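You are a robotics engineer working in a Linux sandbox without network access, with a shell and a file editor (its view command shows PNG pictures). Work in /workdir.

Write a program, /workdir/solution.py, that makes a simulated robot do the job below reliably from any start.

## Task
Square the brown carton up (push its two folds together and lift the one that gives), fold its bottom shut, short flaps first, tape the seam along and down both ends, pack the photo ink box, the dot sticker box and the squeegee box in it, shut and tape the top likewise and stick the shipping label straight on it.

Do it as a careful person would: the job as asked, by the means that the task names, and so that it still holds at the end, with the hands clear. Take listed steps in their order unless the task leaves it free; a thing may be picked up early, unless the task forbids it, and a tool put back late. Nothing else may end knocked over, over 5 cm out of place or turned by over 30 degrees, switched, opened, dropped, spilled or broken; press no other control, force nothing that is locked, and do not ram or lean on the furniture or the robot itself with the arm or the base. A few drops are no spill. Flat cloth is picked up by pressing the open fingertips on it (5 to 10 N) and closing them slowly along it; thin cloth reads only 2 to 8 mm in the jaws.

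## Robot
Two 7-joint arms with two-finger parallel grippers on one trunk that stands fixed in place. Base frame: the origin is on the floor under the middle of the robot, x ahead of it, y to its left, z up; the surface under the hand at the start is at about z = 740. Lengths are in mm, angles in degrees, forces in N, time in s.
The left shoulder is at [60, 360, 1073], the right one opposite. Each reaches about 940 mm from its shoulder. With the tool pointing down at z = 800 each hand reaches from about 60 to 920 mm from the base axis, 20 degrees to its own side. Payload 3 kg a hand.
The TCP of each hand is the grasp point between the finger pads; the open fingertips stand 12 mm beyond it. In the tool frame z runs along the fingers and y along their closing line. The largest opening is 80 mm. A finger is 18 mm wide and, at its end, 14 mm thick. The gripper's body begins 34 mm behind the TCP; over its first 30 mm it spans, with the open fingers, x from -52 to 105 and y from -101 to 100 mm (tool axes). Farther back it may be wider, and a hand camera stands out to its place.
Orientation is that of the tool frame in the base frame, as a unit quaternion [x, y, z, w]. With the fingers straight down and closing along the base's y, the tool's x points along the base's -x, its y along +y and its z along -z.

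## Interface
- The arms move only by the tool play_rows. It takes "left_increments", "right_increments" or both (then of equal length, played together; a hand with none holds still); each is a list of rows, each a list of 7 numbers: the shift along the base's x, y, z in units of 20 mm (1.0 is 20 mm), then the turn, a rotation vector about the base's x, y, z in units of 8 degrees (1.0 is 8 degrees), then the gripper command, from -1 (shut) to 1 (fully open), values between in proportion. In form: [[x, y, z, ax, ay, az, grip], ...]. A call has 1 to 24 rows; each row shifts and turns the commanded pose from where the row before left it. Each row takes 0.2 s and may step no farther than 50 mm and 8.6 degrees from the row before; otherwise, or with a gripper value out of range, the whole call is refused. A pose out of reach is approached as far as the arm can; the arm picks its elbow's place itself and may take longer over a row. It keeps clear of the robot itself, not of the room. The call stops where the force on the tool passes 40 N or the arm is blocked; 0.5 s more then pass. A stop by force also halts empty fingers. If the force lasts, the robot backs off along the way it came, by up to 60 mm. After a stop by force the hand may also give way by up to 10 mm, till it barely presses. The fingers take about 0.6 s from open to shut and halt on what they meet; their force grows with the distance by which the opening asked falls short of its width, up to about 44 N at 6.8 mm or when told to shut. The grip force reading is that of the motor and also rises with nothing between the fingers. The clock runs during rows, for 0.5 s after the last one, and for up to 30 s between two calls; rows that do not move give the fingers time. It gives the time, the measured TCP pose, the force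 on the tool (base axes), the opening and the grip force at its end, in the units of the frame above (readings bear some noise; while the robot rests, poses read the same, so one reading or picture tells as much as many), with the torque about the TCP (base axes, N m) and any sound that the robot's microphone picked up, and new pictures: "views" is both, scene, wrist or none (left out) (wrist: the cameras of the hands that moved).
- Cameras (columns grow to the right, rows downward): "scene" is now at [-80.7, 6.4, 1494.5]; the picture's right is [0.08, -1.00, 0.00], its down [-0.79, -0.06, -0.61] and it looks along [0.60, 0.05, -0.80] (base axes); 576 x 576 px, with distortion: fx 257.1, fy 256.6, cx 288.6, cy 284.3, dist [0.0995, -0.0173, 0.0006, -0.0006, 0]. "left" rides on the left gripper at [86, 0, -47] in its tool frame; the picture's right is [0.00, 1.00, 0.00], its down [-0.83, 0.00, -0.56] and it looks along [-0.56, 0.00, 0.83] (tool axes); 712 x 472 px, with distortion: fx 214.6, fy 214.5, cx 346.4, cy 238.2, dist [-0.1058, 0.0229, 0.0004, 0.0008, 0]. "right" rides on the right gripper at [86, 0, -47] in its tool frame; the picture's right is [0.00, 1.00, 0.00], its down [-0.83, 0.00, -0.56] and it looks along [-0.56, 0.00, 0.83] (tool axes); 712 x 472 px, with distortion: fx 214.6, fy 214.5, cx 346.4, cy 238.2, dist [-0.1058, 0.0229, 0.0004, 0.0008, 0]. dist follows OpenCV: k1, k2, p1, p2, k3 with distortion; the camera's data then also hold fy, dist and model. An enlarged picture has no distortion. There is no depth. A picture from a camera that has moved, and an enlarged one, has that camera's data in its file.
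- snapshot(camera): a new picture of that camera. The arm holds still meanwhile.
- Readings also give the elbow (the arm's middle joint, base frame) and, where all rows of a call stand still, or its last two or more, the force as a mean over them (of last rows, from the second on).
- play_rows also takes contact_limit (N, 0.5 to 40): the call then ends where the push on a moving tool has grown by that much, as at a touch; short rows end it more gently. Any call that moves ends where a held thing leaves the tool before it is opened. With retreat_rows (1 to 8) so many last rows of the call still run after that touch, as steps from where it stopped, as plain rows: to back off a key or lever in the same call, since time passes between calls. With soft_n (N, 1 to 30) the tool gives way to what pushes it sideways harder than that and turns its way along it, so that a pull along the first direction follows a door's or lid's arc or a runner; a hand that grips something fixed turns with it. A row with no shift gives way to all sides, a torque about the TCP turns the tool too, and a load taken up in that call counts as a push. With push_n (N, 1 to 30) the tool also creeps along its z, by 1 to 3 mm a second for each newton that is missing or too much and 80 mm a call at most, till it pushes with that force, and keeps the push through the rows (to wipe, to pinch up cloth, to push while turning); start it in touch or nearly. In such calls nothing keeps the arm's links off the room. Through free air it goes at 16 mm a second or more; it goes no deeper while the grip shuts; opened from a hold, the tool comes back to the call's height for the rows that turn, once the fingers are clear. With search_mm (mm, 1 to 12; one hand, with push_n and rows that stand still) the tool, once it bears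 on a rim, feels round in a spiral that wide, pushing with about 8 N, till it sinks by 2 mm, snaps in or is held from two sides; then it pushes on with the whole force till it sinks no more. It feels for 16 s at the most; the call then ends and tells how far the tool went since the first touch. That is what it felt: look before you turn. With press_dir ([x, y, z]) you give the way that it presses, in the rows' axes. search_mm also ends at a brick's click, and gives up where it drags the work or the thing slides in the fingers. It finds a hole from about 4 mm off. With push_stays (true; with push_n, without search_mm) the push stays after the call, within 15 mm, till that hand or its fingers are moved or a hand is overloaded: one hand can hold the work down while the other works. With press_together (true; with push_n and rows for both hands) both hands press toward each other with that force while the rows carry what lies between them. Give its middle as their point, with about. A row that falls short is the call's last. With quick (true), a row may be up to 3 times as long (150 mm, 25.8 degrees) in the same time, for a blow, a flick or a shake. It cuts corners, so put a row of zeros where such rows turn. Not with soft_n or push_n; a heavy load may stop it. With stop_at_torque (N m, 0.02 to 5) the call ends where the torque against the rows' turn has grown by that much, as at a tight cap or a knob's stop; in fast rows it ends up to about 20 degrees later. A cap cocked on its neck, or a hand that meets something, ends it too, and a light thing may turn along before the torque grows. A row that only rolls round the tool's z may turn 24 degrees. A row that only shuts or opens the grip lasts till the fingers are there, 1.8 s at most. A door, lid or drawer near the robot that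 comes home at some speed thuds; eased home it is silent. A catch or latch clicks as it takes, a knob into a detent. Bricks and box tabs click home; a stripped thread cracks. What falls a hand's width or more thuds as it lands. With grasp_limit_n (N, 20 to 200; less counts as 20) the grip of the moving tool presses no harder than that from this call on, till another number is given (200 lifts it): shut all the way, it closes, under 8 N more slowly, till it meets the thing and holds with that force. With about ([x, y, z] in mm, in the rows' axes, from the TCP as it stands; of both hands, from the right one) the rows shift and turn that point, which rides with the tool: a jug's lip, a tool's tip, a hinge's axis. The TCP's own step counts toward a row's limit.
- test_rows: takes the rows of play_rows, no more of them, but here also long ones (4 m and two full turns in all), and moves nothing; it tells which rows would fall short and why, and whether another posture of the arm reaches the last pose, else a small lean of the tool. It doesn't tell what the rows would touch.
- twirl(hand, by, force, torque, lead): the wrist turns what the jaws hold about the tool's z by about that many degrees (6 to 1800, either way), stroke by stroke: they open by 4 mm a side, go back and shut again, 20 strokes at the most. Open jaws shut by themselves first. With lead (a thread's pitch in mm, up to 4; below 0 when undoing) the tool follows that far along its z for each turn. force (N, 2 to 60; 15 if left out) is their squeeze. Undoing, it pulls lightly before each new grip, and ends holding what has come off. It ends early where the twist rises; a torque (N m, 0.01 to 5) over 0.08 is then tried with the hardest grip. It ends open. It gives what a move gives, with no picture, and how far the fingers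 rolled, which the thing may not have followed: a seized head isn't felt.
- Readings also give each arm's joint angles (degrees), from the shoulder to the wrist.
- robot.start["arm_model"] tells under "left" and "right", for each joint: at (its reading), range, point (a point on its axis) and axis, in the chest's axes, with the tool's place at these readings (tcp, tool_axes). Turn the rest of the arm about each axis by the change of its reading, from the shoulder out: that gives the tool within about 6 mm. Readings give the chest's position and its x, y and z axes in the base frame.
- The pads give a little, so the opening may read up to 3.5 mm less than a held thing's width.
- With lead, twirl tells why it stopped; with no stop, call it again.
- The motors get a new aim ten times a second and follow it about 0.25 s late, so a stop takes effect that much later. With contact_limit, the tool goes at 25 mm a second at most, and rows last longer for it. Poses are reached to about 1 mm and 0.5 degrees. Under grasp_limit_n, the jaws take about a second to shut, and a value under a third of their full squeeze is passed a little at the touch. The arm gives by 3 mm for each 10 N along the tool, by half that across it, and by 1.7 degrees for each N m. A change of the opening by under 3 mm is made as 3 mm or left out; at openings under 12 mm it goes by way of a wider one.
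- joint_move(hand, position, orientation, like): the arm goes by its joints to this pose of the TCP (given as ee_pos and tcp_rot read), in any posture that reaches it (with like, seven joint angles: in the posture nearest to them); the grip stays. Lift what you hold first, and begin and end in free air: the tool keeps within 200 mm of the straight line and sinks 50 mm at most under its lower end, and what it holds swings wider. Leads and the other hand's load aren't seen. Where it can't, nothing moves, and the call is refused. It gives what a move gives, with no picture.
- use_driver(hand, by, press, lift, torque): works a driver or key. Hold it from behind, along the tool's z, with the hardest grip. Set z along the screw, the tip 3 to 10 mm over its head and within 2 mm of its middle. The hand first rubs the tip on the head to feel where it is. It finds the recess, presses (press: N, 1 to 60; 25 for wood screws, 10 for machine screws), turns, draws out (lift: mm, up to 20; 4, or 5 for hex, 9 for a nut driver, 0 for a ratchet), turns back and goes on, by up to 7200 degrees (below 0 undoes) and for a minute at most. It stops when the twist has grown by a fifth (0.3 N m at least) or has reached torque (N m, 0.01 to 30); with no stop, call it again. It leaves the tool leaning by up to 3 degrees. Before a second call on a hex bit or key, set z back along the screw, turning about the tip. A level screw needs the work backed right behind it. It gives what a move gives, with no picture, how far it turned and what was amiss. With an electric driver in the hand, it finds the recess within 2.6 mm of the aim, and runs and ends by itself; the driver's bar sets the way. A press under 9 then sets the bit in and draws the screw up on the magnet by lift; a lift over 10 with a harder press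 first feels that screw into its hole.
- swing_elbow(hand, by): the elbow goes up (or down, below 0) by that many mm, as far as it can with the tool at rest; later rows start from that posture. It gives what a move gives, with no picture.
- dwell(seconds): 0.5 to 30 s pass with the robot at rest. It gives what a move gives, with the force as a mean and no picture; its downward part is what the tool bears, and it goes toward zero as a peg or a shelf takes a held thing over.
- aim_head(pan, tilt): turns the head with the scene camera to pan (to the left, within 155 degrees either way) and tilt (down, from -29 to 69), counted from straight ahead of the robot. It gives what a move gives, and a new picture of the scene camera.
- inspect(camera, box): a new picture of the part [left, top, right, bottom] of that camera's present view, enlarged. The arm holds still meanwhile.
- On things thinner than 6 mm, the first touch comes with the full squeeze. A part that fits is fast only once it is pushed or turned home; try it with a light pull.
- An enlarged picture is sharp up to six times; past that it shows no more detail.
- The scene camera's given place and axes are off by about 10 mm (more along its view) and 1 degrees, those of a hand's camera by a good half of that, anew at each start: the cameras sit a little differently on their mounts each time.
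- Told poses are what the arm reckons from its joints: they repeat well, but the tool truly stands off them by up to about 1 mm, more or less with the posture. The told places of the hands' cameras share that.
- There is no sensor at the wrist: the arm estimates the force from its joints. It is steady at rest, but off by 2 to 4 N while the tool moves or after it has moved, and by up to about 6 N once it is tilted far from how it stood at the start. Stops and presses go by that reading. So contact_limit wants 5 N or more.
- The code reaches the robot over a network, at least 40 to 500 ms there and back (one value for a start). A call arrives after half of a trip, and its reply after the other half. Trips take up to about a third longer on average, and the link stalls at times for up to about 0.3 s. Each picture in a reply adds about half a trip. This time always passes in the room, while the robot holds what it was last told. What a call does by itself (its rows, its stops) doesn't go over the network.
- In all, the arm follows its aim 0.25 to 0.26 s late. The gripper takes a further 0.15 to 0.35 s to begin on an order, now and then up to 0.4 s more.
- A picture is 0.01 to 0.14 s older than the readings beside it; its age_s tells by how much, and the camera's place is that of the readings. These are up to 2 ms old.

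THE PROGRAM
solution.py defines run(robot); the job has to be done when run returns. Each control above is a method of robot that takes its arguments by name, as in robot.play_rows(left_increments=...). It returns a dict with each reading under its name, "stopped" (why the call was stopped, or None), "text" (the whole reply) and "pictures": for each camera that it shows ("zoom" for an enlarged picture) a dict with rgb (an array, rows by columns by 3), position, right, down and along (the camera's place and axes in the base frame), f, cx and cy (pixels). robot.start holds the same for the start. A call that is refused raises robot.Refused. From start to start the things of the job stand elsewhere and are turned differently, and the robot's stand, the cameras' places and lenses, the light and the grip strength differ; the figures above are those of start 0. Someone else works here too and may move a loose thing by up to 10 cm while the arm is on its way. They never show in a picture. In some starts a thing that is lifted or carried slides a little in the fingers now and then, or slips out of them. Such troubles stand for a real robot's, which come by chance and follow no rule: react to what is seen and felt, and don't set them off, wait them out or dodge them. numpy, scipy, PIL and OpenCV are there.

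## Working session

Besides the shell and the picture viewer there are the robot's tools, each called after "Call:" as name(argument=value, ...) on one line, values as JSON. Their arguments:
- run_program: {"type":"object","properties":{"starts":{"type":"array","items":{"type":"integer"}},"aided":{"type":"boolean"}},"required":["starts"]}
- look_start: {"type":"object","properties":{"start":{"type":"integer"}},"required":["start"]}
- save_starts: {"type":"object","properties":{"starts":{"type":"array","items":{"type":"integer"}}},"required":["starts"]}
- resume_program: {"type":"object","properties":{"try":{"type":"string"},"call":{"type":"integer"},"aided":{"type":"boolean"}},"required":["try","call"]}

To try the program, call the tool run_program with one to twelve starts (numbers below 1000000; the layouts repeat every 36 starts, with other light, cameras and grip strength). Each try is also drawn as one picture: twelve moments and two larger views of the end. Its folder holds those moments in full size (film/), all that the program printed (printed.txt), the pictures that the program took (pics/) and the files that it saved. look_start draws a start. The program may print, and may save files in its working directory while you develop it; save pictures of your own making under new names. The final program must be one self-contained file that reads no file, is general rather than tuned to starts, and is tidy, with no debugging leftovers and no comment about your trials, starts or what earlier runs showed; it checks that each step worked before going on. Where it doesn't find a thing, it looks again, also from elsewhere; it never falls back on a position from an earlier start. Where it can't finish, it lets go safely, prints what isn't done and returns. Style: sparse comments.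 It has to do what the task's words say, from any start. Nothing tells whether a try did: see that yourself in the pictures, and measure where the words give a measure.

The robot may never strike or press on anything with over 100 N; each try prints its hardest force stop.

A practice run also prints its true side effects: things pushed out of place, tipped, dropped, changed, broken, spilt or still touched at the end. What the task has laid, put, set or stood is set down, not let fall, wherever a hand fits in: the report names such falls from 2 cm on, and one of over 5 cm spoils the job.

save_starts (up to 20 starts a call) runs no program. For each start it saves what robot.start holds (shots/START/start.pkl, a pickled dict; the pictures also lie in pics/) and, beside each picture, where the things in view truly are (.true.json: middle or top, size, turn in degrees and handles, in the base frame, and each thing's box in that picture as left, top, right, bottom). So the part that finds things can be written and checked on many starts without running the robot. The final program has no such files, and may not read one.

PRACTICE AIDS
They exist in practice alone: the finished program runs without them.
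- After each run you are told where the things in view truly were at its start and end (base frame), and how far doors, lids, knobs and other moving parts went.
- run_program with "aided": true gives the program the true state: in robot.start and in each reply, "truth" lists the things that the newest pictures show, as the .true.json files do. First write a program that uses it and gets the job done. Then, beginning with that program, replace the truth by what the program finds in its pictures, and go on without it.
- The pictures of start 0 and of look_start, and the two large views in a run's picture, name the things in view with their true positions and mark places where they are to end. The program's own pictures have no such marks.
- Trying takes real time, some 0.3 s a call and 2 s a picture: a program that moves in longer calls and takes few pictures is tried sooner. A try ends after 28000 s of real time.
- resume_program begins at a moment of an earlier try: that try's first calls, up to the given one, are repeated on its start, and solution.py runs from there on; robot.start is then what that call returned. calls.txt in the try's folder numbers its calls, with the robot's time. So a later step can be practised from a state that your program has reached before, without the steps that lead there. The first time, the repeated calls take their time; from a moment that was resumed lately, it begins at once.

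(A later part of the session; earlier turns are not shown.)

Call:
run_program(starts=[297,188,406,407,408,409,410,411,412,413,414,415])

```text
start 297: the program ran to its end; ended at 997 s after 667 calls; force stops 0; side effects: none; picture: runs/085_start297/film.png
truly, at the start (base frame, mm): brown carton middle [657.0, -140.0, 742.0], turned -48.0 degrees; photo ink box middle [499.0, -35.0, 761.0], turned -75.0 degrees; brown carton inside top [623.0, -169.0, 818.0], turned -48.0 degrees; dot sticker box middle [592.0, 29.0, 759.0], turned 93.0 degrees; squeegee box middle [781.0, 81.0, 752.0], turned 50.0 degrees; shipping label middle [646.0, 117.0, 815.0], turned -41.0 degrees; label feeder middle [663.0, 137.0, 777.0], turned -41.0 degrees; brown carton left bottom flap middle [573.0, -174.0, 748.0], turned to 0.0 degrees (shut 90.0, open 0.0); brown carton front bottom flap middle [590.0, -199.0, 742.0], turned to 0.0 degrees (shut 90.0, open 0.0); brown carton left wall middle [637.0, -117.0, 748.0], turned to 2.0 degrees (shut 90.0, open 0.0); brown carton back bottom flap middle [690.0, -311.0, 751.0], turned to 0.0 degrees (shut 90.0, open 0.0); brown carton left top flap middle [700.0, -61.0, 748.0], turned to 0.0 degrees (shut 90.0, open 0.0); brown carton front top flap middle [723.0, -81.0, 742.0], turned to 0.0 degrees (shut 90.0, open 0.0); brown carton back wall middle [756.0, -252.0, 751.0], turned to 178.0 degrees (shut 90.0, open 0.0); brown carton back top flap middle [823.0, -193.0, 751.0], turned to 0.0 degrees (shut 90.0, open 0.0)
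truly, at the end (base frame, mm): brown carton middle [712.0, -115.0, 792.0], turned -61.0 degrees; shipping label middle [617.0, -176.0, 845.0], turned -150.0 degrees; door lever middle [750.0, 625.0, 1021.0], turned to -0.0 degrees (shut 0.0, open 40.0); brown carton right top flap middle [679.0, -216.0, 839.0], turned to 89.9 degrees (shut 90.0, open 0.0); brown carton back top flap middle [615.0, -177.0, 843.0], turned to 90.2 degrees (shut 90.0, open 0.0); brown carton back wall middle [582.0, -196.0, 792.0], turned to 92.6 degrees (shut 90.0, open 0.0); brown carton right wall middle [699.0, -249.0, 792.0], turned to 87.4 degrees (shut 90.0, open 0.0)
truly, parts that move: brown carton left bottom flap turns from 90 (shut) to 0 (open) degrees: 0 at the start, -3.1 to 123.9 on the way, 89.7 at the end; brown carton front bottom flap turns from 90 (shut) to 0 (open) degrees: 0 at the start, -3 to 90.3 on the way, 90 at the end; brown carton left wall turns from 90 (shut) to 0 (open) degrees: 2 at the start, 2 to 133.4 on the way, 87.4 at the end; brown carton back bottom flap turns from 90 (shut) to 0 (open) degrees: 0 at the start, -1.8 to 90.3 on the way, 90 at the end; brown carton left top flap turns from 90 (shut) to 0 (open) degrees: 0 at the start, -121.6 to 126.1 on the way, 89.9 at the end; brown carton front top flap turns from 90 (shut) to 0 (open) degrees: 0 at the start, -120 to 90.3 on the way, 90.2 at the end; brown carton back wall turns from 90 (shut) to 0 (open) degrees: 178 at the start, 46.6 to 178 on the way, 92.6 at the end; brown carton back top flap turns from 90 (shut) to 0 (open) degrees: 0 at the start, -116.7 to 90.3 on the way, 90.2 at the end
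Trying to shut and tape the top: row 6 (row 6: the arm would meet the other arm; short by 20.0 mm and 5.0 degrees)
The carton is packed, taped and labelled.

start 188: the program ran to its end; ended at 873 s after 517 calls; force stops 0; side effects: none; picture: runs/085_start188/film.png
truly, at the start (base frame, mm): brown carton middle [580.0, -214.0, 742.0], turned -42.0 degrees; photo ink box middle [360.0, -126.0, 761.0], turned -172.0 degrees; brown carton inside top [550.0, -247.0, 818.0], turned -42.0 degrees; dot sticker box middle [400.0, -9.0, 759.0], turned 21.0 degrees; squeegee box middle [706.0, -51.0, 752.0], turned 166.0 degrees; shipping label middle [535.0, 61.0, 815.0], turned -38.0 degrees; label feeder middle [551.0, 81.0, 777.0], turned -38.0 degrees; brown carton left bottom flap middle [501.0, -257.0, 748.0], turned to 0.0 degrees (shut 90.0, open 0.0); brown carton front bottom flap middle [521.0, -280.0, 742.0], turned to 0.0 degrees (shut 90.0, open 0.0); brown carton left wall middle [557.0, -194.0, 748.0], turned to 2.0 degrees (shut 90.0, open 0.0); brown carton back bottom flap middle [633.0, -380.0, 751.0], turned to 0.0 degrees (shut 90.0, open 0.0); brown carton left top flap middle [614.0, -130.0, 748.0], turned to 0.0 degrees (shut 90.0, open 0.0); brown carton front top flap middle [639.0, -147.0, 742.0], turned to 0.0 degrees (shut 90.0, open 0.0); brown carton back wall middle [692.0, -313.0, 751.0], turned to 178.0 degrees (shut 90.0, open 0.0); brown carton back top flap middle [751.0, -247.0, 751.0], turned to 0.0 degrees (shut 90.0, open 0.0)
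truly, at the end (base frame, mm): brown carton middle [635.0, -179.0, 792.0], turned -66.0 degrees; shipping label middle [538.0, -231.0, 845.0], turned -156.0 degrees; door lever middle [609.0, 554.0, 1021.0], turned to -0.0 degrees (shut 0.0, open 40.0); brown carton right top flap middle [593.0, -276.0, 839.0], turned to 89.9 degrees (shut 90.0, open 0.0); brown carton right wall middle [610.0, -310.0, 792.0], turned to 87.4 degrees (shut 90.0, open 0.0); brown carton back top flap middle [532.0, -232.0, 843.0], turned to 90.2 degrees (shut 90.0, open 0.0); brown carton back wall middle [498.0, -247.0, 792.0], turned to 92.6 degrees (shut 90.0, open 0.0); door middle [404.0, 758.0, 999.0], turned to 0.0 degrees (shut 0.0, open 100.0); brown carton front top flap middle [600.0, -194.0, 843.0], turned to 90.2 degrees (shut 90.0, open 0.0); brown carton left top flap middle [540.0, -149.0, 839.0], turned to 89.9 degrees (shut 90.0, open 0.0)
truly, parts that move: brown carton left bottom flap turns from 90 (shut) to 0 (open) degrees: 0 at the start, -2.6 to 124.2 on the way, 89.7 at the end; brown carton front bottom flap turns from 90 (shut) to 0 (open) degrees: 0 at the start, -2.5 to 90.3 on the way, 90 at the end; brown carton left wall turns from 90 (shut) to 0 (open) degrees: 2 at the start, 2 to 133.2 on the way, 87.4 at the end; brown carton back bottom flap turns from 90 (shut) to 0 (open) degrees: 0 at the start, -1.9 to 90.3 on the way, 90 at the end; brown carton left top flap turns from 90 (shut) to 0 (open) degrees: 0 at the start, -122.6 to 126.3 on the way, 89.9 at the end; brown carton front top flap turns from 90 (shut) to 0 (open) degrees: 0 at the start, -121.2 to 90.3 on the way, 90.2 at the end; brown carton back wall turns from 90 (shut) to 0 (open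) degrees: 178 at the start, 46.8 to 178 on the way, 92.6 at the end; brown carton back top flap turns from 90 (shut) to 0 (open) degrees: 0 at the start, -116.7 to 90.3 on the way, 90.2 at the end
Trying to pack the dot sticker box: stopped in row 5 (right hand): the held thing left the tool; the commanded pose is now the measured one
The carton is packed, taped and labelled.

start 406: the program ran to its end; ended at 756 s after 506 calls; force stops 0; side effects: none; picture: runs/085_start406/film.png
truly, at the start (base frame, mm): brown carton middle [589.0, -86.0, 742.0], turned -34.0 degrees; photo ink box middle [396.0, 7.0, 761.0], turned -3.0 degrees; brown carton inside top [564.0, -123.0, 818.0], turned -34.0 degrees; dot sticker box middle [491.0, 92.0, 759.0], turned -148.0 degrees; squeegee box middle [697.0, 97.0, 752.0], turned -144.0 degrees; shipping label middle [625.0, 223.0, 815.0], turned -39.0 degrees; label feeder middle [642.0, 243.0, 777.0], turned -39.0 degrees; brown carton left top flap middle [611.0, 1.0, 748.0], turned to 0.0 degrees (shut 90.0, open 0.0); brown carton left bottom flap middle [517.0, -140.0, 748.0], turned to 0.0 degrees (shut 90.0, open 0.0); brown carton front bottom flap middle [540.0, -160.0, 742.0], turned to 0.0 degrees (shut 90.0, open 0.0); brown carton front top flap middle [638.0, -12.0, 742.0], turned to 0.0 degrees (shut 90.0, open 0.0); brown carton back bottom flap middle [665.0, -243.0, 751.0], turned to 0.0 degrees (shut 90.0, open 0.0); brown carton left wall middle [564.0, -69.0, 748.0], turned to 2.0 degrees (shut 90.0, open 0.0); brown carton back wall middle [714.0, -169.0, 751.0], turned to 178.0 degrees (shut 90.0, open 0.0); brown carton back top flap middle [763.0, -95.0, 751.0],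 turned to 0.0 degrees (shut 90.0, open 0.0)
truly, at the end (base frame, mm): brown carton middle [662.0, -66.0, 792.0], turned -58.0 degrees; shipping label middle [570.0, -132.0, 845.0], turned -147.0 degrees; door lever middle [644.0, 660.0, 1021.0], turned to -0.0 degrees (shut 0.0, open 40.0); brown carton right top flap middle [634.0, -169.0, 839.0], turned to 89.9 degrees (shut 90.0, open 0.0)
truly, parts that move: brown carton left top flap turns from 90 (shut) to 0 (open) degrees: 0 at the start, -121.8 to 128.1 on the way, 89.9 at the end; brown carton left bottom flap turns from 90 (shut) to 0 (open) degrees: 0 at the start, -3.5 to 123.4 on the way, 89.7 at the end; brown carton front bottom flap turns from 90 (shut) to 0 (open) degrees: 0 at the start, -1.6 to 90.3 on the way, 90 at the end; brown carton front top flap turns from 90 (shut) to 0 (open) degrees: 0 at the start, -121.2 to 90.3 on the way, 90.2 at the end; brown carton back bottom flap turns from 90 (shut) to 0 (open) degrees: 0 at the start, -1.8 to 90.3 on the way, 90 at the end; brown carton left wall turns from 90 (shut) to 0 (open) degrees: 2 at the start, 2 to 133.7 on the way, 87.4 at the end; brown carton back wall turns from 90 (shut) to 0 (open) degrees: 178 at the start, 46.3 to 178 on the way, 92.6 at the end; brown carton back top flap turns from 90 (shut) to 0 (open) degrees: 0 at the start, -118 to 90.3 on the way, 90.2 at the end
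The carton is packed, taped and labelled.

start 407: the program ran to its end; ended at 848 s after 541 calls; force stops 0; side effects: none; picture: runs/085_start407/film.png
truly, at the start (base frame, mm): brown carton middle [556.0, -262.0, 742.0], turned -35.0 degrees; photo ink box middle [376.0, -172.0, 761.0], turned 101.0 degrees; brown carton inside top [531.0, -298.0, 818.0], turned -35.0 degrees; dot sticker box middle [457.0, -87.0, 759.0], turned 86.0 degrees; squeegee box middle [833.0, -196.0, 752.0], turned 113.0 degrees; shipping label middle [545.0, 13.0, 815.0], turned -54.0 degrees; label feeder middle [566.0, 28.0, 777.0], turned -54.0 degrees; carton leaflet middle [910.0, 35.0, 873.0], turned -42.0 degrees; brown carton left top flap middle [581.0, -175.0, 748.0], turned to 0.0 degrees (shut 90.0, open 0.0); brown carton front top flap middle [608.0, -189.0, 742.0], turned to 0.0 degrees (shut 90.0, open 0.0); brown carton left bottom flap middle [483.0, -314.0, 748.0], turned to 0.0 degrees (shut 90.0, open 0.0); brown carton front bottom flap middle [505.0, -334.0, 742.0], turned to 0.0 degrees (shut 90.0, open 0.0); brown carton back top flap middle [730.0, -276.0, 751.0], turned to 0.0 degrees (shut 90.0, open 0.0); brown carton left wall middle [532.0, -245.0, 748.0], turned to 2.0 degrees (shut 90.0, open 0.0); brown carton back bottom flap middle [627.0, -421.0, 751.0], turned to 0.0 degrees (shut 90.0, open 0.0); light switch rocker middle [908.0, 200.0, 1193.0], turned to 7.0 degrees (shut -7.0, open 7.0)
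truly, at the end (base frame, mm): brown carton middle [619.0, -205.0, 792.0], turned -68.0 degrees; shipping label middle [519.0, -251.0, 845.0], turned -158.0 degrees; door lever middle [644.0, 519.0, 1021.0], turned to -0.0 degrees (shut 0.0, open 40.0); brown carton right top flap middle [572.0, -301.0, 839.0], turned to 89.9 degrees (shut 90.0, open 0.0); brown carton right wall middle [588.0, -336.0, 792.0], turned to 87.4 degrees (shut 90.0, open 0.0); brown carton back top flap middle [514.0, -254.0, 843.0], turned to 90.2 degrees (shut 90.0, open 0.0); brown carton back wall middle [478.0, -268.0, 792.0], turned to 92.6 degrees (shut 90.0, open 0.0); door middle [440.0, 723.0, 999.0], turned to 0.0 degrees (shut 0.0, open 100.0); brown carton front top flap middle [583.0, -219.0, 843.0], turned to 90.2 degrees (shut 90.0, open 0.0); brown carton left top flap middle [525.0, -172.0, 839.0], turned to 89.9 degrees (shut 90.0, open 0.0)
truly, parts that move: brown carton left top flap turns from 90 (shut) to 0 (open) degrees: 0 at the start, -122.3 to 128.5 on the way, 89.9 at the end; brown carton front top flap turns from 90 (shut) to 0 (open) degrees: 0 at the start, -118.9 to 90.3 on the way, 90.2 at the end; brown carton left bottom flap turns from 90 (shut) to 0 (open) degrees: 0 at the start, -3.3 to 123.2 on the way, 89.7 at the end; brown carton front bottom flap turns from 90 (shut) to 0 (open) degrees: 0 at the start, -3.8 to 90.3 on the way, 90 at the end; brown carton back top flap turns from 90 (shut) to 0 (open) degrees: 0 at the start, -117.7 to 90.3 on the way, 90.2 at the end; brown carton left wall turns from 90 (shut) to 0 (open) degrees: 2 at the start, 2 to 133.4 on the way, 87.4 at the end; brown carton back bottom flap turns from 90 (shut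) to 0 (open) degrees: 0 at the start, -1.9 to 90.3 on the way, 90 at the end; light switch rocker turns from -7 (shut) to 7 (open) degrees: 7 at the start, 7 to 7 on the way, 7 at the end
The carton is packed, taped and labelled.

start 408: the program ran to its end; ended at 924 s after 601 calls; force stops 0; side effects: none; picture: runs/085_start408/film.png
truly, at the start (base frame, mm): brown carton middle [642.0, -204.0, 742.0], turned -61.0 degrees; photo ink box middle [452.0, -116.0, 761.0], turned 68.0 degrees; brown carton inside top [603.0, -225.0, 819.0], turned -61.0 degrees; dot sticker box middle [507.0, -3.0, 759.0], turned -69.0 degrees; squeegee box middle [777.0, -19.0, 752.0], turned -43.0 degrees; shipping label middle [610.0, 59.0, 815.0], turned -53.0 degrees; label feeder middle [631.0, 74.0, 777.0], turned -53.0 degrees; brown carton back bottom flap middle [636.0, -378.0, 751.0], turned to 0.0 degrees (shut 90.0, open 0.0); brown carton front bottom flap middle [564.0, -246.0, 742.0], turned to -0.0 degrees (shut 90.0, open 0.0); brown carton left bottom flap middle [553.0, -218.0, 748.0], turned to 0.0 degrees (shut 90.0, open 0.0); brown carton back wall middle [714.0, -335.0, 751.0], turned to 178.0 degrees (shut 90.0, open 0.0); brown carton left wall middle [628.0, -177.0, 748.0], turned to 2.0 degrees (shut 90.0, open 0.0); brown carton back top flap middle [792.0, -293.0, 751.0], turned to 0.0 degrees (shut 90.0, open 0.0); brown carton front top flap middle [720.0, -161.0, 742.0], turned to -0.0 degrees (shut 90.0, open 0.0); brown carton left top flap middle [703.0, -137.0, 748.0], turned to 0.0 degrees (shut 90.0, open 0.0); door lever middle [679.0, 554.0, 1021.0], turned to -0.0 degrees (shut 0.0, open 40.0)
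truly, at the end (base frame, mm): brown carton middle [679.0, -154.0, 792.0], turned -62.0 degrees; shipping label middle [587.0, -210.0, 845.0], turned -152.0 degrees; door lever middle [679.0, 554.0, 1021.0], turned to -0.0 degrees (shut 0.0, open 40.0); brown carton right top flap middle [643.0, -254.0, 839.0], turned to 89.9 degrees (shut 90.0, open 0.0); brown carton back top flap middle [580.0, -213.0, 843.0], turned to 90.2 degrees (shut 90.0, open 0.0); brown carton right wall middle [662.0, -287.0, 792.0], turned to 87.4 degrees (shut 90.0, open 0.0); brown carton back wall middle [546.0, -230.0, 792.0], turned to 92.6 degrees (shut 90.0, open 0.0); door middle [475.0, 758.0, 999.0], turned to 0.0 degrees (shut 0.0, open 100.0); brown carton front top flap middle [645.0, -171.0, 843.0], turned to 90.2 degrees (shut 90.0, open 0.0)
truly, parts that move: brown carton back bottom flap turns from 90 (shut) to 0 (open) degrees: 0 at the start, -1.8 to 90.3 on the way, 90 at the end; brown carton front bottom flap turns from 90 (shut) to 0 (open) degrees: -0 at the start, -3.1 to 90.3 on the way, 90 at the end; brown carton left bottom flap turns from 90 (shut) to 0 (open) degrees: 0 at the start, -3.1 to 124.6 on the way, 89.7 at the end; brown carton back wall turns from 90 (shut) to 0 (open) degrees: 178 at the start, 46.6 to 178 on the way, 92.6 at the end; brown carton left wall turns from 90 (shut) to 0 (open) degrees: 2 at the start, 2 to 133.4 on the way, 87.4 at the end; brown carton back top flap turns from 90 (shut) to 0 (open) degrees: 0 at the start, -114.7 to 90.3 on the way, 90.2 at the end; brown carton front top flap turns from 90 (shut) to 0 (open) degrees: -0 at the start, -122.3 to 90.3 on the way, 90.2 at the end; brown carton left top flap turns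 from 90 (shut) to 0 (open) degrees: 0 at the start, -120.9 to 125.9 on the way, 89.9 at the end
Trying to pack the dot sticker box: the dot sticker box is not in the fingers
The carton is packed, taped and labelled.

start 409: the program ran to its end; ended at 863 s after 592 calls; force stops 0; side effects: none; picture: runs/085_start409/film.png
truly, at the start (base frame, mm): brown carton middle [574.0, -197.0, 742.0], turned -32.0 degrees; photo ink box middle [353.0, -72.0, 761.0], turned -25.0 degrees; brown carton inside top [550.0, -235.0, 818.0], turned -32.0 degrees; dot sticker box middle [478.0, 19.0, 759.0], turned 85.0 degrees; squeegee box middle [673.0, -3.0, 752.0], turned -132.0 degrees; shipping label middle [556.0, 93.0, 815.0], turned -32.0 degrees; label feeder middle [570.0, 115.0, 777.0], turned -32.0 degrees; brown carton left bottom flap middle [503.0, -253.0, 748.0], turned to 0.0 degrees (shut 90.0, open 0.0); brown carton front bottom flap middle [527.0, -272.0, 742.0], turned to 0.0 degrees (shut 90.0, open 0.0); brown carton left top flap middle [593.0, -109.0, 748.0], turned to 0.0 degrees (shut 90.0, open 0.0); brown carton back bottom flap middle [654.0, -351.0, 751.0], turned to 0.0 degrees (shut 90.0, open 0.0); brown carton front top flap middle [621.0, -121.0, 742.0], turned to 0.0 degrees (shut 90.0, open 0.0); brown carton left wall middle [548.0, -181.0, 748.0], turned to 2.0 degrees (shut 90.0, open 0.0); brown carton back wall middle [701.0, -276.0, 751.0], turned to 178.0 degrees (shut 90.0, open 0.0); brown carton back top flap middle [748.0, -200.0, 751.0], turned to 0.0 degrees (shut 90.0, open 0.0)
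truly, at the end (base frame, mm): brown carton middle [635.0, -179.0, 792.0], turned -66.0 degrees; shipping label middle [417.0, 353.0, 1101.0], turned 52.0 degrees; door lever middle [609.0, 554.0, 1021.0], turned to -0.0 degrees (shut 0.0, open 40.0); brown carton right top flap middle [592.0, -277.0, 839.0], turned to 89.9 degrees (shut 90.0, open 0.0); brown carton right wall middle [609.0, -311.0, 792.0], turned to 87.4 degrees (shut 90.0, open 0.0); brown carton back top flap middle [532.0, -231.0, 843.0], turned to 90.2 degrees (shut 90.0, open 0.0); brown carton back wall middle [497.0, -247.0, 792.0], turned to 92.6 degrees (shut 90.0, open 0.0); door middle [404.0, 758.0, 999.0], turned to 0.0 degrees (shut 0.0, open 100.0); brown carton front top flap middle [600.0, -195.0, 843.0], turned to 90.2 degrees (shut 90.0, open 0.0); brown carton left top flap middle [540.0, -149.0, 839.0], turned to 89.9 degrees (shut 90.0, open 0.0)
truly, parts that move: brown carton left bottom flap turns from 90 (shut) to 0 (open) degrees: 0 at the start, -3 to 122.1 on the way, 89.7 at the end; brown carton front bottom flap turns from 90 (shut) to 0 (open) degrees: 0 at the start, -3.4 to 90.3 on the way, 90 at the end; brown carton left top flap turns from 90 (shut) to 0 (open) degrees: 0 at the start, -121 to 128.8 on the way, 89.9 at the end; brown carton back bottom flap turns from 90 (shut) to 0 (open) degrees: 0 at the start, -1.9 to 90.3 on the way, 90 at the end; brown carton front top flap turns from 90 (shut) to 0 (open) degrees: 0 at the start, -121.3 to 90.3 on the way, 90.2 at the end; brown carton left wall turns from 90 (shut) to 0 (open) degrees: 2 at the start, 2 to 133.3 on the way, 87.4 at the end; brown carton back wall turns from 90 (shut) to 0 (open)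 degrees: 178 at the start, 46.7 to 178 on the way, 92.6 at the end; brown carton back top flap turns from 90 (shut) to 0 (open) degrees: 0 at the start, -115.9 to 90.3 on the way, 90.2 at the end
Trying to stick the label on: the label is not straight on the carton
Trying to stick the label on: the label feeder is not where it should be
Trying to stick the label on: the label feeder is not where it should be
Trying to stick the label on: the label feeder is not where it should be
Trying to stick the label on: there is no label on the feeder
Not done: stick the label on; put the tape gun back

start 410: the program ran to its end; ended at 943 s after 555 calls; force stops 0; side effects: none; picture: runs/085_start410/film.png
truly, at the start (base frame, mm): brown carton middle [648.0, -103.0, 742.0], turned -63.0 degrees; photo ink box middle [462.0, -1.0, 761.0], turned -90.0 degrees; brown carton inside top [609.0, -124.0, 818.0], turned -63.0 degrees; dot sticker box middle [573.0, 70.0, 759.0], turned -59.0 degrees; squeegee box middle [880.0, -22.0, 752.0], turned -61.0 degrees; shipping label middle [619.0, 195.0, 815.0], turned -50.0 degrees; label feeder middle [639.0, 212.0, 777.0], turned -50.0 degrees; brown carton back bottom flap middle [637.0, -277.0, 751.0], turned to 0.0 degrees (shut 90.0, open 0.0); brown carton front bottom flap middle [569.0, -144.0, 742.0], turned to 0.0 degrees (shut 90.0, open 0.0); brown carton left bottom flap middle [559.0, -115.0, 748.0], turned to 0.0 degrees (shut 90.0, open 0.0); brown carton back wall middle [717.0, -237.0, 751.0], turned to 178.0 degrees (shut 90.0, open 0.0); brown carton left wall middle [635.0, -77.0, 748.0], turned to 2.0 degrees (shut 90.0, open 0.0); door lever middle [679.0, 625.0, 1021.0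], turned to -0.0 degrees (shut 0.0, open 40.0); brown carton back top flap middle [796.0, -197.0, 751.0], turned to 0.0 degrees (shut 90.0, open 0.0); brown carton front top flap middle [728.0, -63.0, 742.0], turned to 0.0 degrees (shut 90.0, open 0.0); brown carton left top flap middle [710.0, -38.0, 748.0], turned to 0.0 degrees (shut 90.0, open 0.0)
truly, at the end (base frame, mm): brown carton middle [697.0, -103.0, 792.0], turned -59.0 degrees; shipping label middle [607.0, -167.0, 845.0], turned -148.0 degrees; door lever middle [679.0, 625.0, 1021.0], turned to -0.0 degrees (shut 0.0, open 40.0); brown carton right top flap middle [668.0, -205.0, 839.0], turned to 89.9 degrees (shut 90.0, open 0.0); brown carton back top flap middle [602.0, -168.0, 843.0], turned to 90.2 degrees (shut 90.0, open 0.0); brown carton back wall middle [570.0, -188.0, 792.0], turned to 92.6 degrees (shut 90.0, open 0.0); brown carton right wall middle [689.0, -237.0, 792.0], turned to 87.4 degrees (shut 90.0, open 0.0)
truly, parts that move: brown carton back bottom flap turns from 90 (shut) to 0 (open) degrees: 0 at the start, -1.8 to 90.3 on the way, 90 at the end; brown carton front bottom flap turns from 90 (shut) to 0 (open) degrees: 0 at the start, -3 to 90.3 on the way, 90 at the end; brown carton left bottom flap turns from 90 (shut) to 0 (open) degrees: 0 at the start, -3.4 to 124.7 on the way, 89.7 at the end; brown carton back wall turns from 90 (shut) to 0 (open) degrees: 178 at the start, 46.1 to 178 on the way, 92.6 at the end; brown carton left wall turns from 90 (shut) to 0 (open) degrees: 2 at the start, 2 to 133.9 on the way, 87.4 at the end; door lever turns from 0 (shut) to 40 (open) degrees: -0 at the start, -0 to -0 on the way, -0 at the end; brown carton back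 top flap turns from 90 (shut) to 0 (open) degrees: 0 at the start, -119.8 to 90.3 on the way, 90.2 at the end; brown carton front top flap turns from 90 (shut) to 0 (open) degrees: 0 at the start, -121.8 to 90.3 on the way, 90.2 at the end
The carton is packed, taped and labelled.

start 411: the program ran to its end; ended at 834 s after 506 calls; force stops 0; side effects: none; picture: runs/085_start411/film.png
truly, at the start (base frame, mm): brown carton middle [549.0, -109.0, 742.0], turned -39.0 degrees; photo ink box middle [365.0, -23.0, 761.0], turned 148.0 degrees; brown carton inside top [520.0, -143.0, 818.0], turned -39.0 degrees; dot sticker box middle [438.0, 81.0, 759.0], turned -99.0 degrees; squeegee box middle [769.0, -6.0, 752.0], turned 4.0 degrees; shipping label middle [585.0, 189.0, 815.0], turned -45.0 degrees; brown carton back bottom flap middle [609.0, -272.0, 751.0], turned to 0.0 degrees (shut 90.0, open 0.0); brown carton front bottom flap middle [492.0, -177.0, 742.0], turned to 0.0 degrees (shut 90.0, open 0.0); brown carton left bottom flap middle [472.0, -155.0, 748.0], turned to 0.0 degrees (shut 90.0, open 0.0); brown carton back wall middle [665.0, -203.0, 751.0], turned to 178.0 degrees (shut 90.0, open 0.0); brown carton left wall middle [525.0, -90.0, 748.0], turned to 2.0 degrees (shut 90.0, open 0.0); brown carton back top flap middle [721.0, -135.0, 751.0], turned to 0.0 degrees (shut 90.0, open 0.0); brown carton front top flap middle [605.0, -40.0, 742.0], turned to 0.0 degrees (shut 90.0, open 0.0); brown carton left top flap middle [579.0, -24.0, 748.0], turned to 0.0 degrees (shut 90.0, open 0.0); label feeder middle [603.0, 207.0, 777.0], turned -45.0 degrees; red tape gun middle [874.0, -339.0, 769.0], turned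 50.0 degrees
truly, at the end (base frame, mm): brown carton middle [633.0, -106.0, 792.0], turned -62.0 degrees; shipping label middle [538.0, -163.0, 845.0], turned -151.0 degrees; door lever middle [609.0, 625.0, 1021.0], turned to -0.0 degrees (shut 0.0, open 40.0); brown carton right top flap middle [598.0, -206.0, 839.0], turned to 89.9 degrees (shut 90.0, open 0.0); brown carton right wall middle [618.0, -239.0, 792.0], turned to 87.4 degrees (shut 90.0, open 0.0); brown carton back top flap middle [535.0, -166.0, 843.0], turned to 90.2 degrees (shut 90.0, open 0.0); brown carton back wall middle [501.0, -184.0, 792.0], turned to 92.6 degrees (shut 90.0, open 0.0)
truly, parts that move: brown carton back bottom flap turns from 90 (shut) to 0 (open) degrees: 0 at the start, -1.8 to 90.3 on the way, 90 at the end; brown carton front bottom flap turns from 90 (shut) to 0 (open) degrees: 0 at the start, -3.2 to 90.3 on the way, 90 at the end; brown carton left bottom flap turns from 90 (shut) to 0 (open) degrees: 0 at the start, -3.7 to 124.4 on the way, 89.7 at the end; brown carton back wall turns from 90 (shut) to 0 (open) degrees: 178 at the start, 46.7 to 178 on the way, 92.6 at the end; brown carton left wall turns from 90 (shut) to 0 (open) degrees: 2 at the start, 2 to 133.3 on the way, 87.4 at the end; brown carton back top flap turns from 90 (shut) to 0 (open) degrees: 0 at the start, -118.8 to 90.3 on the way, 90.2 at the end; brown carton front top flap turns from 90 (shut) to 0 (open) degrees: 0 at the start, -122.2 to 90.3 on the way, 90.2 at the end; brown carton left top flap turns from 90 (shut) to 0 (open) degrees: 0 at the start, -122 to 126.6 on the way, 89.9 at the end
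Trying to pack the dot sticker box: something is in the way of the fingers
The carton is packed, taped and labelled.

start 412: the program ran to its end; ended at 751 s after 484 calls; force stops 0; side effects: none; picture: runs/085_start412/film.png
truly, at the start (base frame, mm): brown carton middle [550.0, -135.0, 742.0], turned -32.0 degrees; photo ink box middle [315.0, 33.0, 761.0], turned 52.0 degrees; brown carton inside top [526.0, -173.0, 818.0], turned -32.0 degrees; dot sticker box middle [417.0, 12.0, 759.0], turned 106.0 degrees; squeegee box middle [743.0, -14.0, 752.0], turned 22.0 degrees; shipping label middle [502.0, 124.0, 815.0], turned -65.0 degrees; label feeder middle [526.0, 136.0, 777.0], turned -65.0 degrees; carton leaflet middle [858.0, 117.0, 873.0], turned -43.0 degrees; brown carton left bottom flap middle [479.0, -191.0, 748.0], turned to 0.0 degrees (shut 90.0, open 0.0); brown carton front bottom flap middle [503.0, -211.0, 742.0], turned to 0.0 degrees (shut 90.0, open 0.0); door lever middle [609.0, 625.0, 1021.0], turned to -0.0 degrees (shut 0.0, open 40.0); brown carton back bottom flap middle [630.0, -290.0, 751.0], turned to 0.0 degrees (shut 90.0, open 0.0); brown carton left wall middle [525.0, -119.0, 748.0], turned to 2.0 degrees (shut 90.0, open 0.0); brown carton left top flap middle [570.0, -47.0, 748.0], turned to 0.0 degrees (shut 90.0, open 0.0); brown carton front top flap middle [597.0, -60.0, 742.0], turned to 0.0 degrees (shut 90.0, open 0.0); brown carton back wall middle [677.0, -215.0, 751.0], turned to 178.0 degrees (shut 90.0, open 0.0)
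truly, at the end (base frame, mm): brown carton middle [623.0, -117.0, 792.0], turned -63.0 degrees; shipping label middle [526.0, -176.0, 845.0], turned -153.0 degrees; door lever middle [609.0, 625.0, 1021.0], turned to -0.0 degrees (shut 0.0, open 40.0); brown carton right top flap middle [586.0, -217.0, 839.0], turned to 89.9 degrees (shut 90.0, open 0.0); brown carton right wall middle [605.0, -250.0, 792.0], turned to 87.4 degrees (shut 90.0, open 0.0); brown carton back top flap middle [523.0, -175.0, 843.0], turned to 90.2 degrees (shut 90.0, open 0.0); brown carton back wall middle [489.0, -192.0, 792.0], turned to 92.6 degrees (shut 90.0, open 0.0)
truly, parts that move: brown carton left bottom flap turns from 90 (shut) to 0 (open) degrees: 0 at the start, -4.3 to 127.8 on the way, 89.7 at the end; brown carton front bottom flap turns from 90 (shut) to 0 (open) degrees: 0 at the start, -2.3 to 90.3 on the way, 90 at the end; door lever turns from 0 (shut) to 40 (open) degrees: -0 at the start, -0 to -0 on the way, -0 at the end; brown carton back bottom flap turns from 90 (shut) to 0 (open) degrees: 0 at the start, -1.9 to 90.3 on the way, 90 at the end; brown carton left wall turns from 90 (shut) to 0 (open) degrees: 2 at the start, 2 to 133 on the way, 87.4 at the end; brown carton left top flap turns from 90 (shut) to 0 (open) degrees: 0 at the start, -122.8 to 129 on the way, 89.9 at the end; brown carton front top flap turns from 90 (shut) to 0 (open) degrees: 0 at the start, -121.7 to 90.3 on the way, 90.2 at the end; brown carton back wall turns from 90 (shut) to 0 (open) degrees: 178 at the start, 47 to 178 on the way, 92.6 at the end
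The carton is packed, taped and labelled.

start 413: the program ran to its end; ended at 811 s after 510 calls; force stops 0; side effects: none; picture: runs/085_start413/film.png
truly, at the start (base frame, mm): brown carton middle [565.0, -118.0, 742.0], turned -66.0 degrees; photo ink box middle [369.0, -17.0, 761.0], turned 94.0 degrees; brown carton inside top [524.0, -136.0, 818.0], turned -66.0 degrees; dot sticker box middle [497.0, 52.0, 759.0], turned 131.0 degrees; squeegee box middle [764.0, -43.0, 752.0], turned 0.0 degrees; shipping label middle [544.0, 138.0, 815.0], turned -45.0 degrees; label feeder middle [562.0, 156.0, 777.0], turned -45.0 degrees; brown carton back bottom flap middle [544.0, -291.0, 751.0], turned to 0.0 degrees (shut 90.0, open 0.0); brown carton back wall middle [626.0, -255.0, 751.0], turned to 178.0 degrees (shut 90.0, open 0.0); brown carton back top flap middle [707.0, -219.0, 751.0], turned to 0.0 degrees (shut 90.0, open 0.0); brown carton front bottom flap middle [484.0, -154.0, 742.0], turned to 0.0 degrees (shut 90.0, open 0.0); brown carton left bottom flap middle [475.0, -125.0, 748.0], turned to 0.0 degrees (shut 90.0, open 0.0); brown carton left top flap middle [630.0, -56.0, 748.0], turned to 0.0 degrees (shut 90.0, open 0.0); brown carton left wall middle [553.0, -91.0, 748.0], turned to 2.0 degrees (shut 90.0, open 0.0); carton leaflet middle [884.0, 136.0, 873.0], turned -45.0 degrees; red tape gun middle [874.0, -339.0, 769.0], turned 50.0 degrees
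truly, at the end (base frame, mm): brown carton middle [634.0, -106.0, 792.0], turned -64.0 degrees; shipping label middle [534.0, -161.0, 845.0], turned -154.0 degrees; door lever middle [609.0, 625.0, 1021.0], turned to -0.0 degrees (shut 0.0, open 40.0); brown carton right top flap middle [596.0, -205.0, 839.0], turned to 89.9 degrees (shut 90.0, open 0.0); brown carton right wall middle [614.0, -239.0, 792.0], turned to 87.4 degrees (shut 90.0, open 0.0); brown carton back top flap middle [533.0, -163.0, 843.0], turned to 90.2 degrees (shut 90.0, open 0.0); brown carton back wall middle [499.0, -180.0, 792.0], turned to 92.6 degrees (shut 90.0, open 0.0)
truly, parts that move: brown carton back bottom flap turns from 90 (shut) to 0 (open) degrees: 0 at the start, -1.8 to 90.3 on the way, 90 at the end; brown carton back wall turns from 90 (shut) to 0 (open) degrees: 178 at the start, 46.6 to 178 on the way, 92.6 at the end; brown carton back top flap turns from 90 (shut) to 0 (open) degrees: 0 at the start, -116.3 to 90.3 on the way, 90.2 at the end; brown carton front bottom flap turns from 90 (shut) to 0 (open) degrees: 0 at the start, -2.8 to 90.3 on the way, 90 at the end; brown carton left bottom flap turns from 90 (shut) to 0 (open) degrees: 0 at the start, -3.7 to 123 on the way, 89.7 at the end; brown carton left top flap turns from 90 (shut) to 0 (open) degrees: 0 at the start, -122.3 to 127.1 on the way, 89.9 at the end; brown carton left wall turns from 90 (shut) to 0 (open) degrees: 2 at the start, 2 to 133.4 on the way, 87.4 at the end; door lever turns from 0 (shut) to 40 (open) degrees: -0 at the start, -0 to -0 on the way, -0 at the end
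The carton is packed, taped and labelled.

start 414: the program ran to its end; ended at 785 s after 487 calls; force stops 0; side effects: none; picture: runs/085_start414/film.png
truly, at the start (base frame, mm): brown carton middle [605.0, -71.0, 742.0], turned -62.0 degrees; photo ink box middle [395.0, 13.0, 761.0], turned 122.0 degrees; brown carton inside top [566.0, -92.0, 818.0], turned -62.0 degrees; dot sticker box middle [477.0, 98.0, 759.0], turned -124.0 degrees; squeegee box middle [806.0, -17.0, 752.0], turned -115.0 degrees; shipping label middle [610.0, 221.0, 815.0], turned -40.0 degrees; brown carton back bottom flap middle [597.0, -245.0, 751.0], turned to 0.0 degrees (shut 90.0, open 0.0); brown carton back wall middle [675.0, -204.0, 751.0], turned to 178.0 degrees (shut 90.0, open 0.0); label feeder middle [627.0, 241.0, 777.0], turned -40.0 degrees; brown carton back top flap middle [754.0, -162.0, 751.0], turned to 0.0 degrees (shut 90.0, open 0.0); brown carton front bottom flap middle [527.0, -113.0, 742.0], turned to 0.0 degrees (shut 90.0, open 0.0); brown carton left bottom flap middle [516.0, -84.0, 748.0], turned to 0.0 degrees (shut 90.0, open 0.0); brown carton left wall middle [591.0, -45.0, 748.0], turned to 2.0 degrees (shut 90.0, open 0.0); red tape gun middle [910.0, -304.0, 769.0], turned 50.0 degrees; brown carton left top flap middle [666.0, -5.0, 748.0], turned to 0.0 degrees (shut 90.0, open 0.0); brown carton front top flap middle [684.0, -30.0, 742.0], turned to 0.0 degrees (shut 90.0, open 0.0)
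truly, at the end (base frame, mm): brown carton middle [664.0, -67.0, 792.0], turned -59.0 degrees; shipping label middle [572.0, -133.0, 845.0], turned -148.0 degrees; door lever middle [644.0, 660.0, 1021.0], turned to -0.0 degrees (shut 0.0, open 40.0); brown carton right top flap middle [635.0, -169.0, 839.0], turned to 89.9 degrees (shut 90.0, open 0.0)
truly, parts that move: brown carton back bottom flap turns from 90 (shut) to 0 (open) degrees: 0 at the start, -1.8 to 90.3 on the way, 90 at the end; brown carton back wall turns from 90 (shut) to 0 (open) degrees: 178 at the start, 46.7 to 178 on the way, 92.6 at the end; brown carton back top flap turns from 90 (shut) to 0 (open) degrees: 0 at the start, -116.1 to 90.3 on the way, 90.2 at the end; brown carton front bottom flap turns from 90 (shut) to 0 (open) degrees: 0 at the start, -2.7 to 90.3 on the way, 90 at the end; brown carton left bottom flap turns from 90 (shut) to 0 (open) degrees: 0 at the start, -3.3 to 124.4 on the way, 89.7 at the end; brown carton left wall turns from 90 (shut) to 0 (open) degrees: 2 at the start, 2 to 133.3 on the way, 87.4 at the end; brown carton left top flap turns from 90 (shut) to 0 (open) degrees: 0 at the start, -120.6 to 126 on the way, 89.9 at the end; brown carton front top flap turns from 90 (shut) to 0 (open) degrees: 0 at the start, -122.3 to 90.3 on the way, 90.2 at the end
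The carton is packed, taped and labelled.

start 415: the program ran to its end; ended at 987 s after 611 calls; force stops 0; side effects: none; picture: runs/085_start415/film.png
truly, at the start (base frame, mm): brown carton middle [596.0, -118.0, 742.0], turned -35.0 degrees; photo ink box middle [474.0, 72.0, 761.0], turned 33.0 degrees; brown carton inside top [571.0, -155.0, 818.0], turned -35.0 degrees; dot sticker box middle [357.0, 20.0, 759.0], turned 110.0 degrees; squeegee box middle [751.0, 55.0, 752.0], turned 123.0 degrees; shipping label middle [553.0, 146.0, 815.0], turned -46.0 degrees; label feeder middle [572.0, 164.0, 777.0], turned -46.0 degrees; brown carton left bottom flap middle [523.0, -171.0, 748.0], turned to 0.0 degrees (shut 90.0, open 0.0); brown carton front bottom flap middle [546.0, -191.0, 742.0], turned to 0.0 degrees (shut 90.0, open 0.0); brown carton back bottom flap middle [669.0, -276.0, 751.0], turned to 0.0 degrees (shut 90.0, open 0.0); carton leaflet middle [893.0, 172.0, 873.0], turned -46.0 degrees; brown carton left wall middle [572.0, -101.0, 748.0], turned to 2.0 degrees (shut 90.0, open 0.0); brown carton left top flap middle [620.0, -31.0, 748.0], turned to 0.0 degrees (shut 90.0, open 0.0); brown carton back wall middle [720.0, -203.0, 751.0], turned to 178.0 degrees (shut 90.0, open 0.0); brown carton front top flap middle [647.0, -45.0, 742.0], turned to 0.0 degrees (shut 90.0, open 0.0); light switch rocker middle [908.0, 342.0, 1193.0], turned to 7.0 degrees (shut -7.0, open 7.0)
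truly, at the end (base frame, mm): brown carton middle [664.0, -66.0, 792.0], turned -58.0 degrees; shipping label middle [574.0, -133.0, 845.0], turned -148.0 degrees; door lever middle [644.0, 660.0, 1021.0], turned to -0.0 degrees (shut 0.0, open 40.0); brown carton right top flap middle [636.0, -169.0, 839.0], turned to 89.9 degrees (shut 90.0, open 0.0)
truly, parts that move: brown carton left bottom flap turns from 90 (shut) to 0 (open) degrees: 0 at the start, -3.1 to 123.6 on the way, 89.7 at the end; brown carton front bottom flap turns from 90 (shut) to 0 (open) degrees: 0 at the start, -3.1 to 90.3 on the way, 90 at the end; brown carton back bottom flap turns from 90 (shut) to 0 (open) degrees: 0 at the start, -1.8 to 90.3 on the way, 90 at the end; brown carton left wall turns from 90 (shut) to 0 (open) degrees: 2 at the start, 2 to 133.8 on the way, 87.4 at the end; brown carton left top flap turns from 90 (shut) to 0 (open) degrees: 0 at the start, -121.2 to 127.5 on the way, 89.9 at the end; brown carton back wall turns from 90 (shut) to 0 (open) degrees: 178 at the start, 46.2 to 178 on the way, 92.6 at the end; brown carton front top flap turns from 90 (shut) to 0 (open) degrees: 0 at the start, -123.1 to 90.3 on the way, 90.2 at the end; light switch rocker turns from -7 (shut) to 7 (open) degrees: 7 at the start, 7 to 7 on the way, 7 at the end
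Trying to shut and tape the top: stopped in row 5 (right hand): the held thing left the tool; the commanded pose is now the measured one
The carton is packed, taped and labelled.
```

```bash
cd /workdir && cp -r src bak085 && cp solution.py solution_085.py && ls runs/085_start409 runs/085_start409/pics | head -150 && cat runs/085_start409/printed.txt && cat src/70_label.py
```

```text
runs/085_start409:
calls.txt
film
film.png
pics
printed.txt
solution.py

runs/085_start409/pics:
000_left.json
000_left.png
000_right.json
000_right.png
000_scene.json
000_scene.png
003_zoom.json
003_zoom.png
004_zoom.json
004_zoom.png
006_left.json
006_left.png
007_right.json
007_right.png
011_left.json
011_left.png
015_left.json
015_left.png
019_right.json
019_right.png
023_right.json
023_right.png
026_zoom.json
026_zoom.png
027_left.json
027_left.png
028_right.json
028_right.png
030_zoom.json
030_zoom.png
031_left.json
031_left.png
032_right.json
032_right.png
037_zoom.json
037_zoom.png
038_left.json
038_left.png
039_right.json
039_right.png
047_zoom.json
047_zoom.png
048_left.json
048_left.png
049_right.json
049_right.png
052_zoom.json
052_zoom.png
053_left.json
053_left.png
054_right.json
054_right.png
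069_zoom.json
069_zoom.png
070_left.json
070_left.png
071_right.json
071_right.png
076_zoom.json
076_zoom.png
077_left.json
077_left.png
078_right.json
078_right.png
081_zoom.json
081_zoom.png
082_left.json
082_left.png
083_right.json
083_right.png
097_zoom.json
097_zoom.png
098_left.json
098_left.png
099_right.json
099_right.png
102_zoom.json
102_zoom.png
103_left.json
103_left.png
104_right.json
104_right.png
106_zoom.json
106_zoom.png
107_left.json
107_left.png
108_right.json
108_right.png
119_zoom.json
119_zoom.png
120_left.json
120_left.png
121_right.json
121_right.png
125_zoom.json
125_zoom.png
126_left.json
126_left.png
127_right.json
127_right.png
137_zoom.json
137_zoom.png
138_left.json
138_left.png
139_right.json
139_right.png
142_zoom.json
142_zoom.png
143_left.json
143_left.png
144_right.json
144_right.png
156_zoom.json
156_zoom.png
157_left.json
157_left.png
158_right.json
158_right.png
162_zoom.json
162_zoom.png
163_left.json
163_left.png
164_right.json
164_right.png
168_zoom.json
168_zoom.png
169_left.json
169_left.png
170_right.json
170_right.png
177_zoom.json
177_zoom.png
178_left.json
178_left.png
179_right.json
179_right.png
186_zoom.json
186_zoom.png
187_left.json
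187_left.png
188_right.json
Trying to stick the label on: the label is not straight on the carton
Trying to stick the label on: the label feeder is not where it should be
Trying to stick the label on: the label feeder is not where it should be
Trying to stick the label on: the label feeder is not where it should be
Trying to stick the label on: there is no label on the feeder
Not done: stick the label on; put the tape gun back

    # --- Labelling ---
    def make_room(self,feeder):
        """Slides the carton out of the way of the hand that fetches the label."""
        k=self.carton; passing=[feeder_hand(feeder,1,x,z,40) for x,z in ((-20,0),(16,0),(-25,72))]
        def steps(c): return [clamp_hands(c.middle+Z*70,c.yaw,180,-46,-30),dict(left=lay_hand(c,1,39,12),right=dab_hand(c,-42,0))]
        for _ in range(3):
            if clearance(passing,[k.bulk()])>8: return
            spot=k.middle-self.corner
            self.slide(self.choose((spot@self.along+50,spot@self.back),lambda middle:k.like(middle=middle),steps,passing=passing))
        raise Trouble('the carton is in the way of the label')
    def bare_shares(self,feeder,views):
        """How much of the label's place on the feeder shows dark, by view."""
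        points=[feeder.middle+spin(feeder.yaw)@vec(x,y,LABEL_HEIGHT) for x in range(-30,31,10) for y in range(-35,26,10)]
        return shares(views,np.array(points),Z,lambda tone:tone[:,2]<-0.5)
    def label(self):
        """Peels the label off the feeder by its free end, lays it along the near top flap, far end first, and presses it down."""
        k=self.carton; bot=self.bot; feeder=self.blocks['label feeder']; self.look(feeder)
        expect(min(self.bare_shares(feeder,self.views),default=0)<0.45,'there is no label on the feeder'); self.make_room(feeder)
        def fetch(*where): return dict(left=feeder_hand(feeder,*where))
        def lay(*where): return dict(left=lay_hand(k,*where))
        def press(*where): return dict(right=dab_hand(k,*where))
        def path(side):
            carry=[fetch(side,16,0),fetch(side,-40,170),lay(side,60,130),lay(side,39,12),press(-42,0),lay(side,160,120),press(42,0)]
            return [{**fetch(side,-20,0,40),**press(-120,120)}]+carry
        sides=[side for side in (1,-1) if side>0 or clearance([feeder_hand(feeder,side,-20,0,40)],[k.bulk()])>8]
        side=bot.best([(path(side),side) for side in sides],self.ceiling)[1]
        self.hover(feeder,lambda:path(side))
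        bot.go(fetch(side,16,0,40),step=10); bot.go(fetch(side,16,5),hold=3)
        for x,z in ((12,12),(4,24),(-6,42),(-25,72)): bot.go(fetch(side,x,z),step=8)
        bot.go(fetch(side,-40,170),step=20)
        expect(bot.width('left')>0.15 or max(self.bare_shares(feeder,self.eye.views(feeder)),default=1)>0.45,'the label has stayed on the feeder')
        bot.go(lay(side,60,130),step=30,swing=6); self.look(k)
        for where in ((20,100,40),(8,78,40),(14,66,40),(26,45,40),(36,25,42),(39,14,45)): bot.go(lay(side,*where),step=8)
        bot.go(press(-28,12)); bot.go(press(-28,-4),step=6)
        bot.go(lay(side,39,22,45,16),hold=2); bot.go(lay(side,80,24,45,16),step=6); bot.go(lay(side,160,120,45,16))
        for last,along in zip((-28,-10,8,26,42),(-10,8,26,42,-43)):
            bot.go(press(last,12)); bot.go(press(along,12)); bot.go(press(along,-4),step=6)
        bot.go(press(-43,20)); bot.go(press(-68,110)); self.look(k)
        label=Label(k.at(0,-36),k.yaw+90); match=locate(label,self.eye.views(label,60))
        expect(match.sure and match.thing.near(label,25,6),'the label is not straight on the carton')
```

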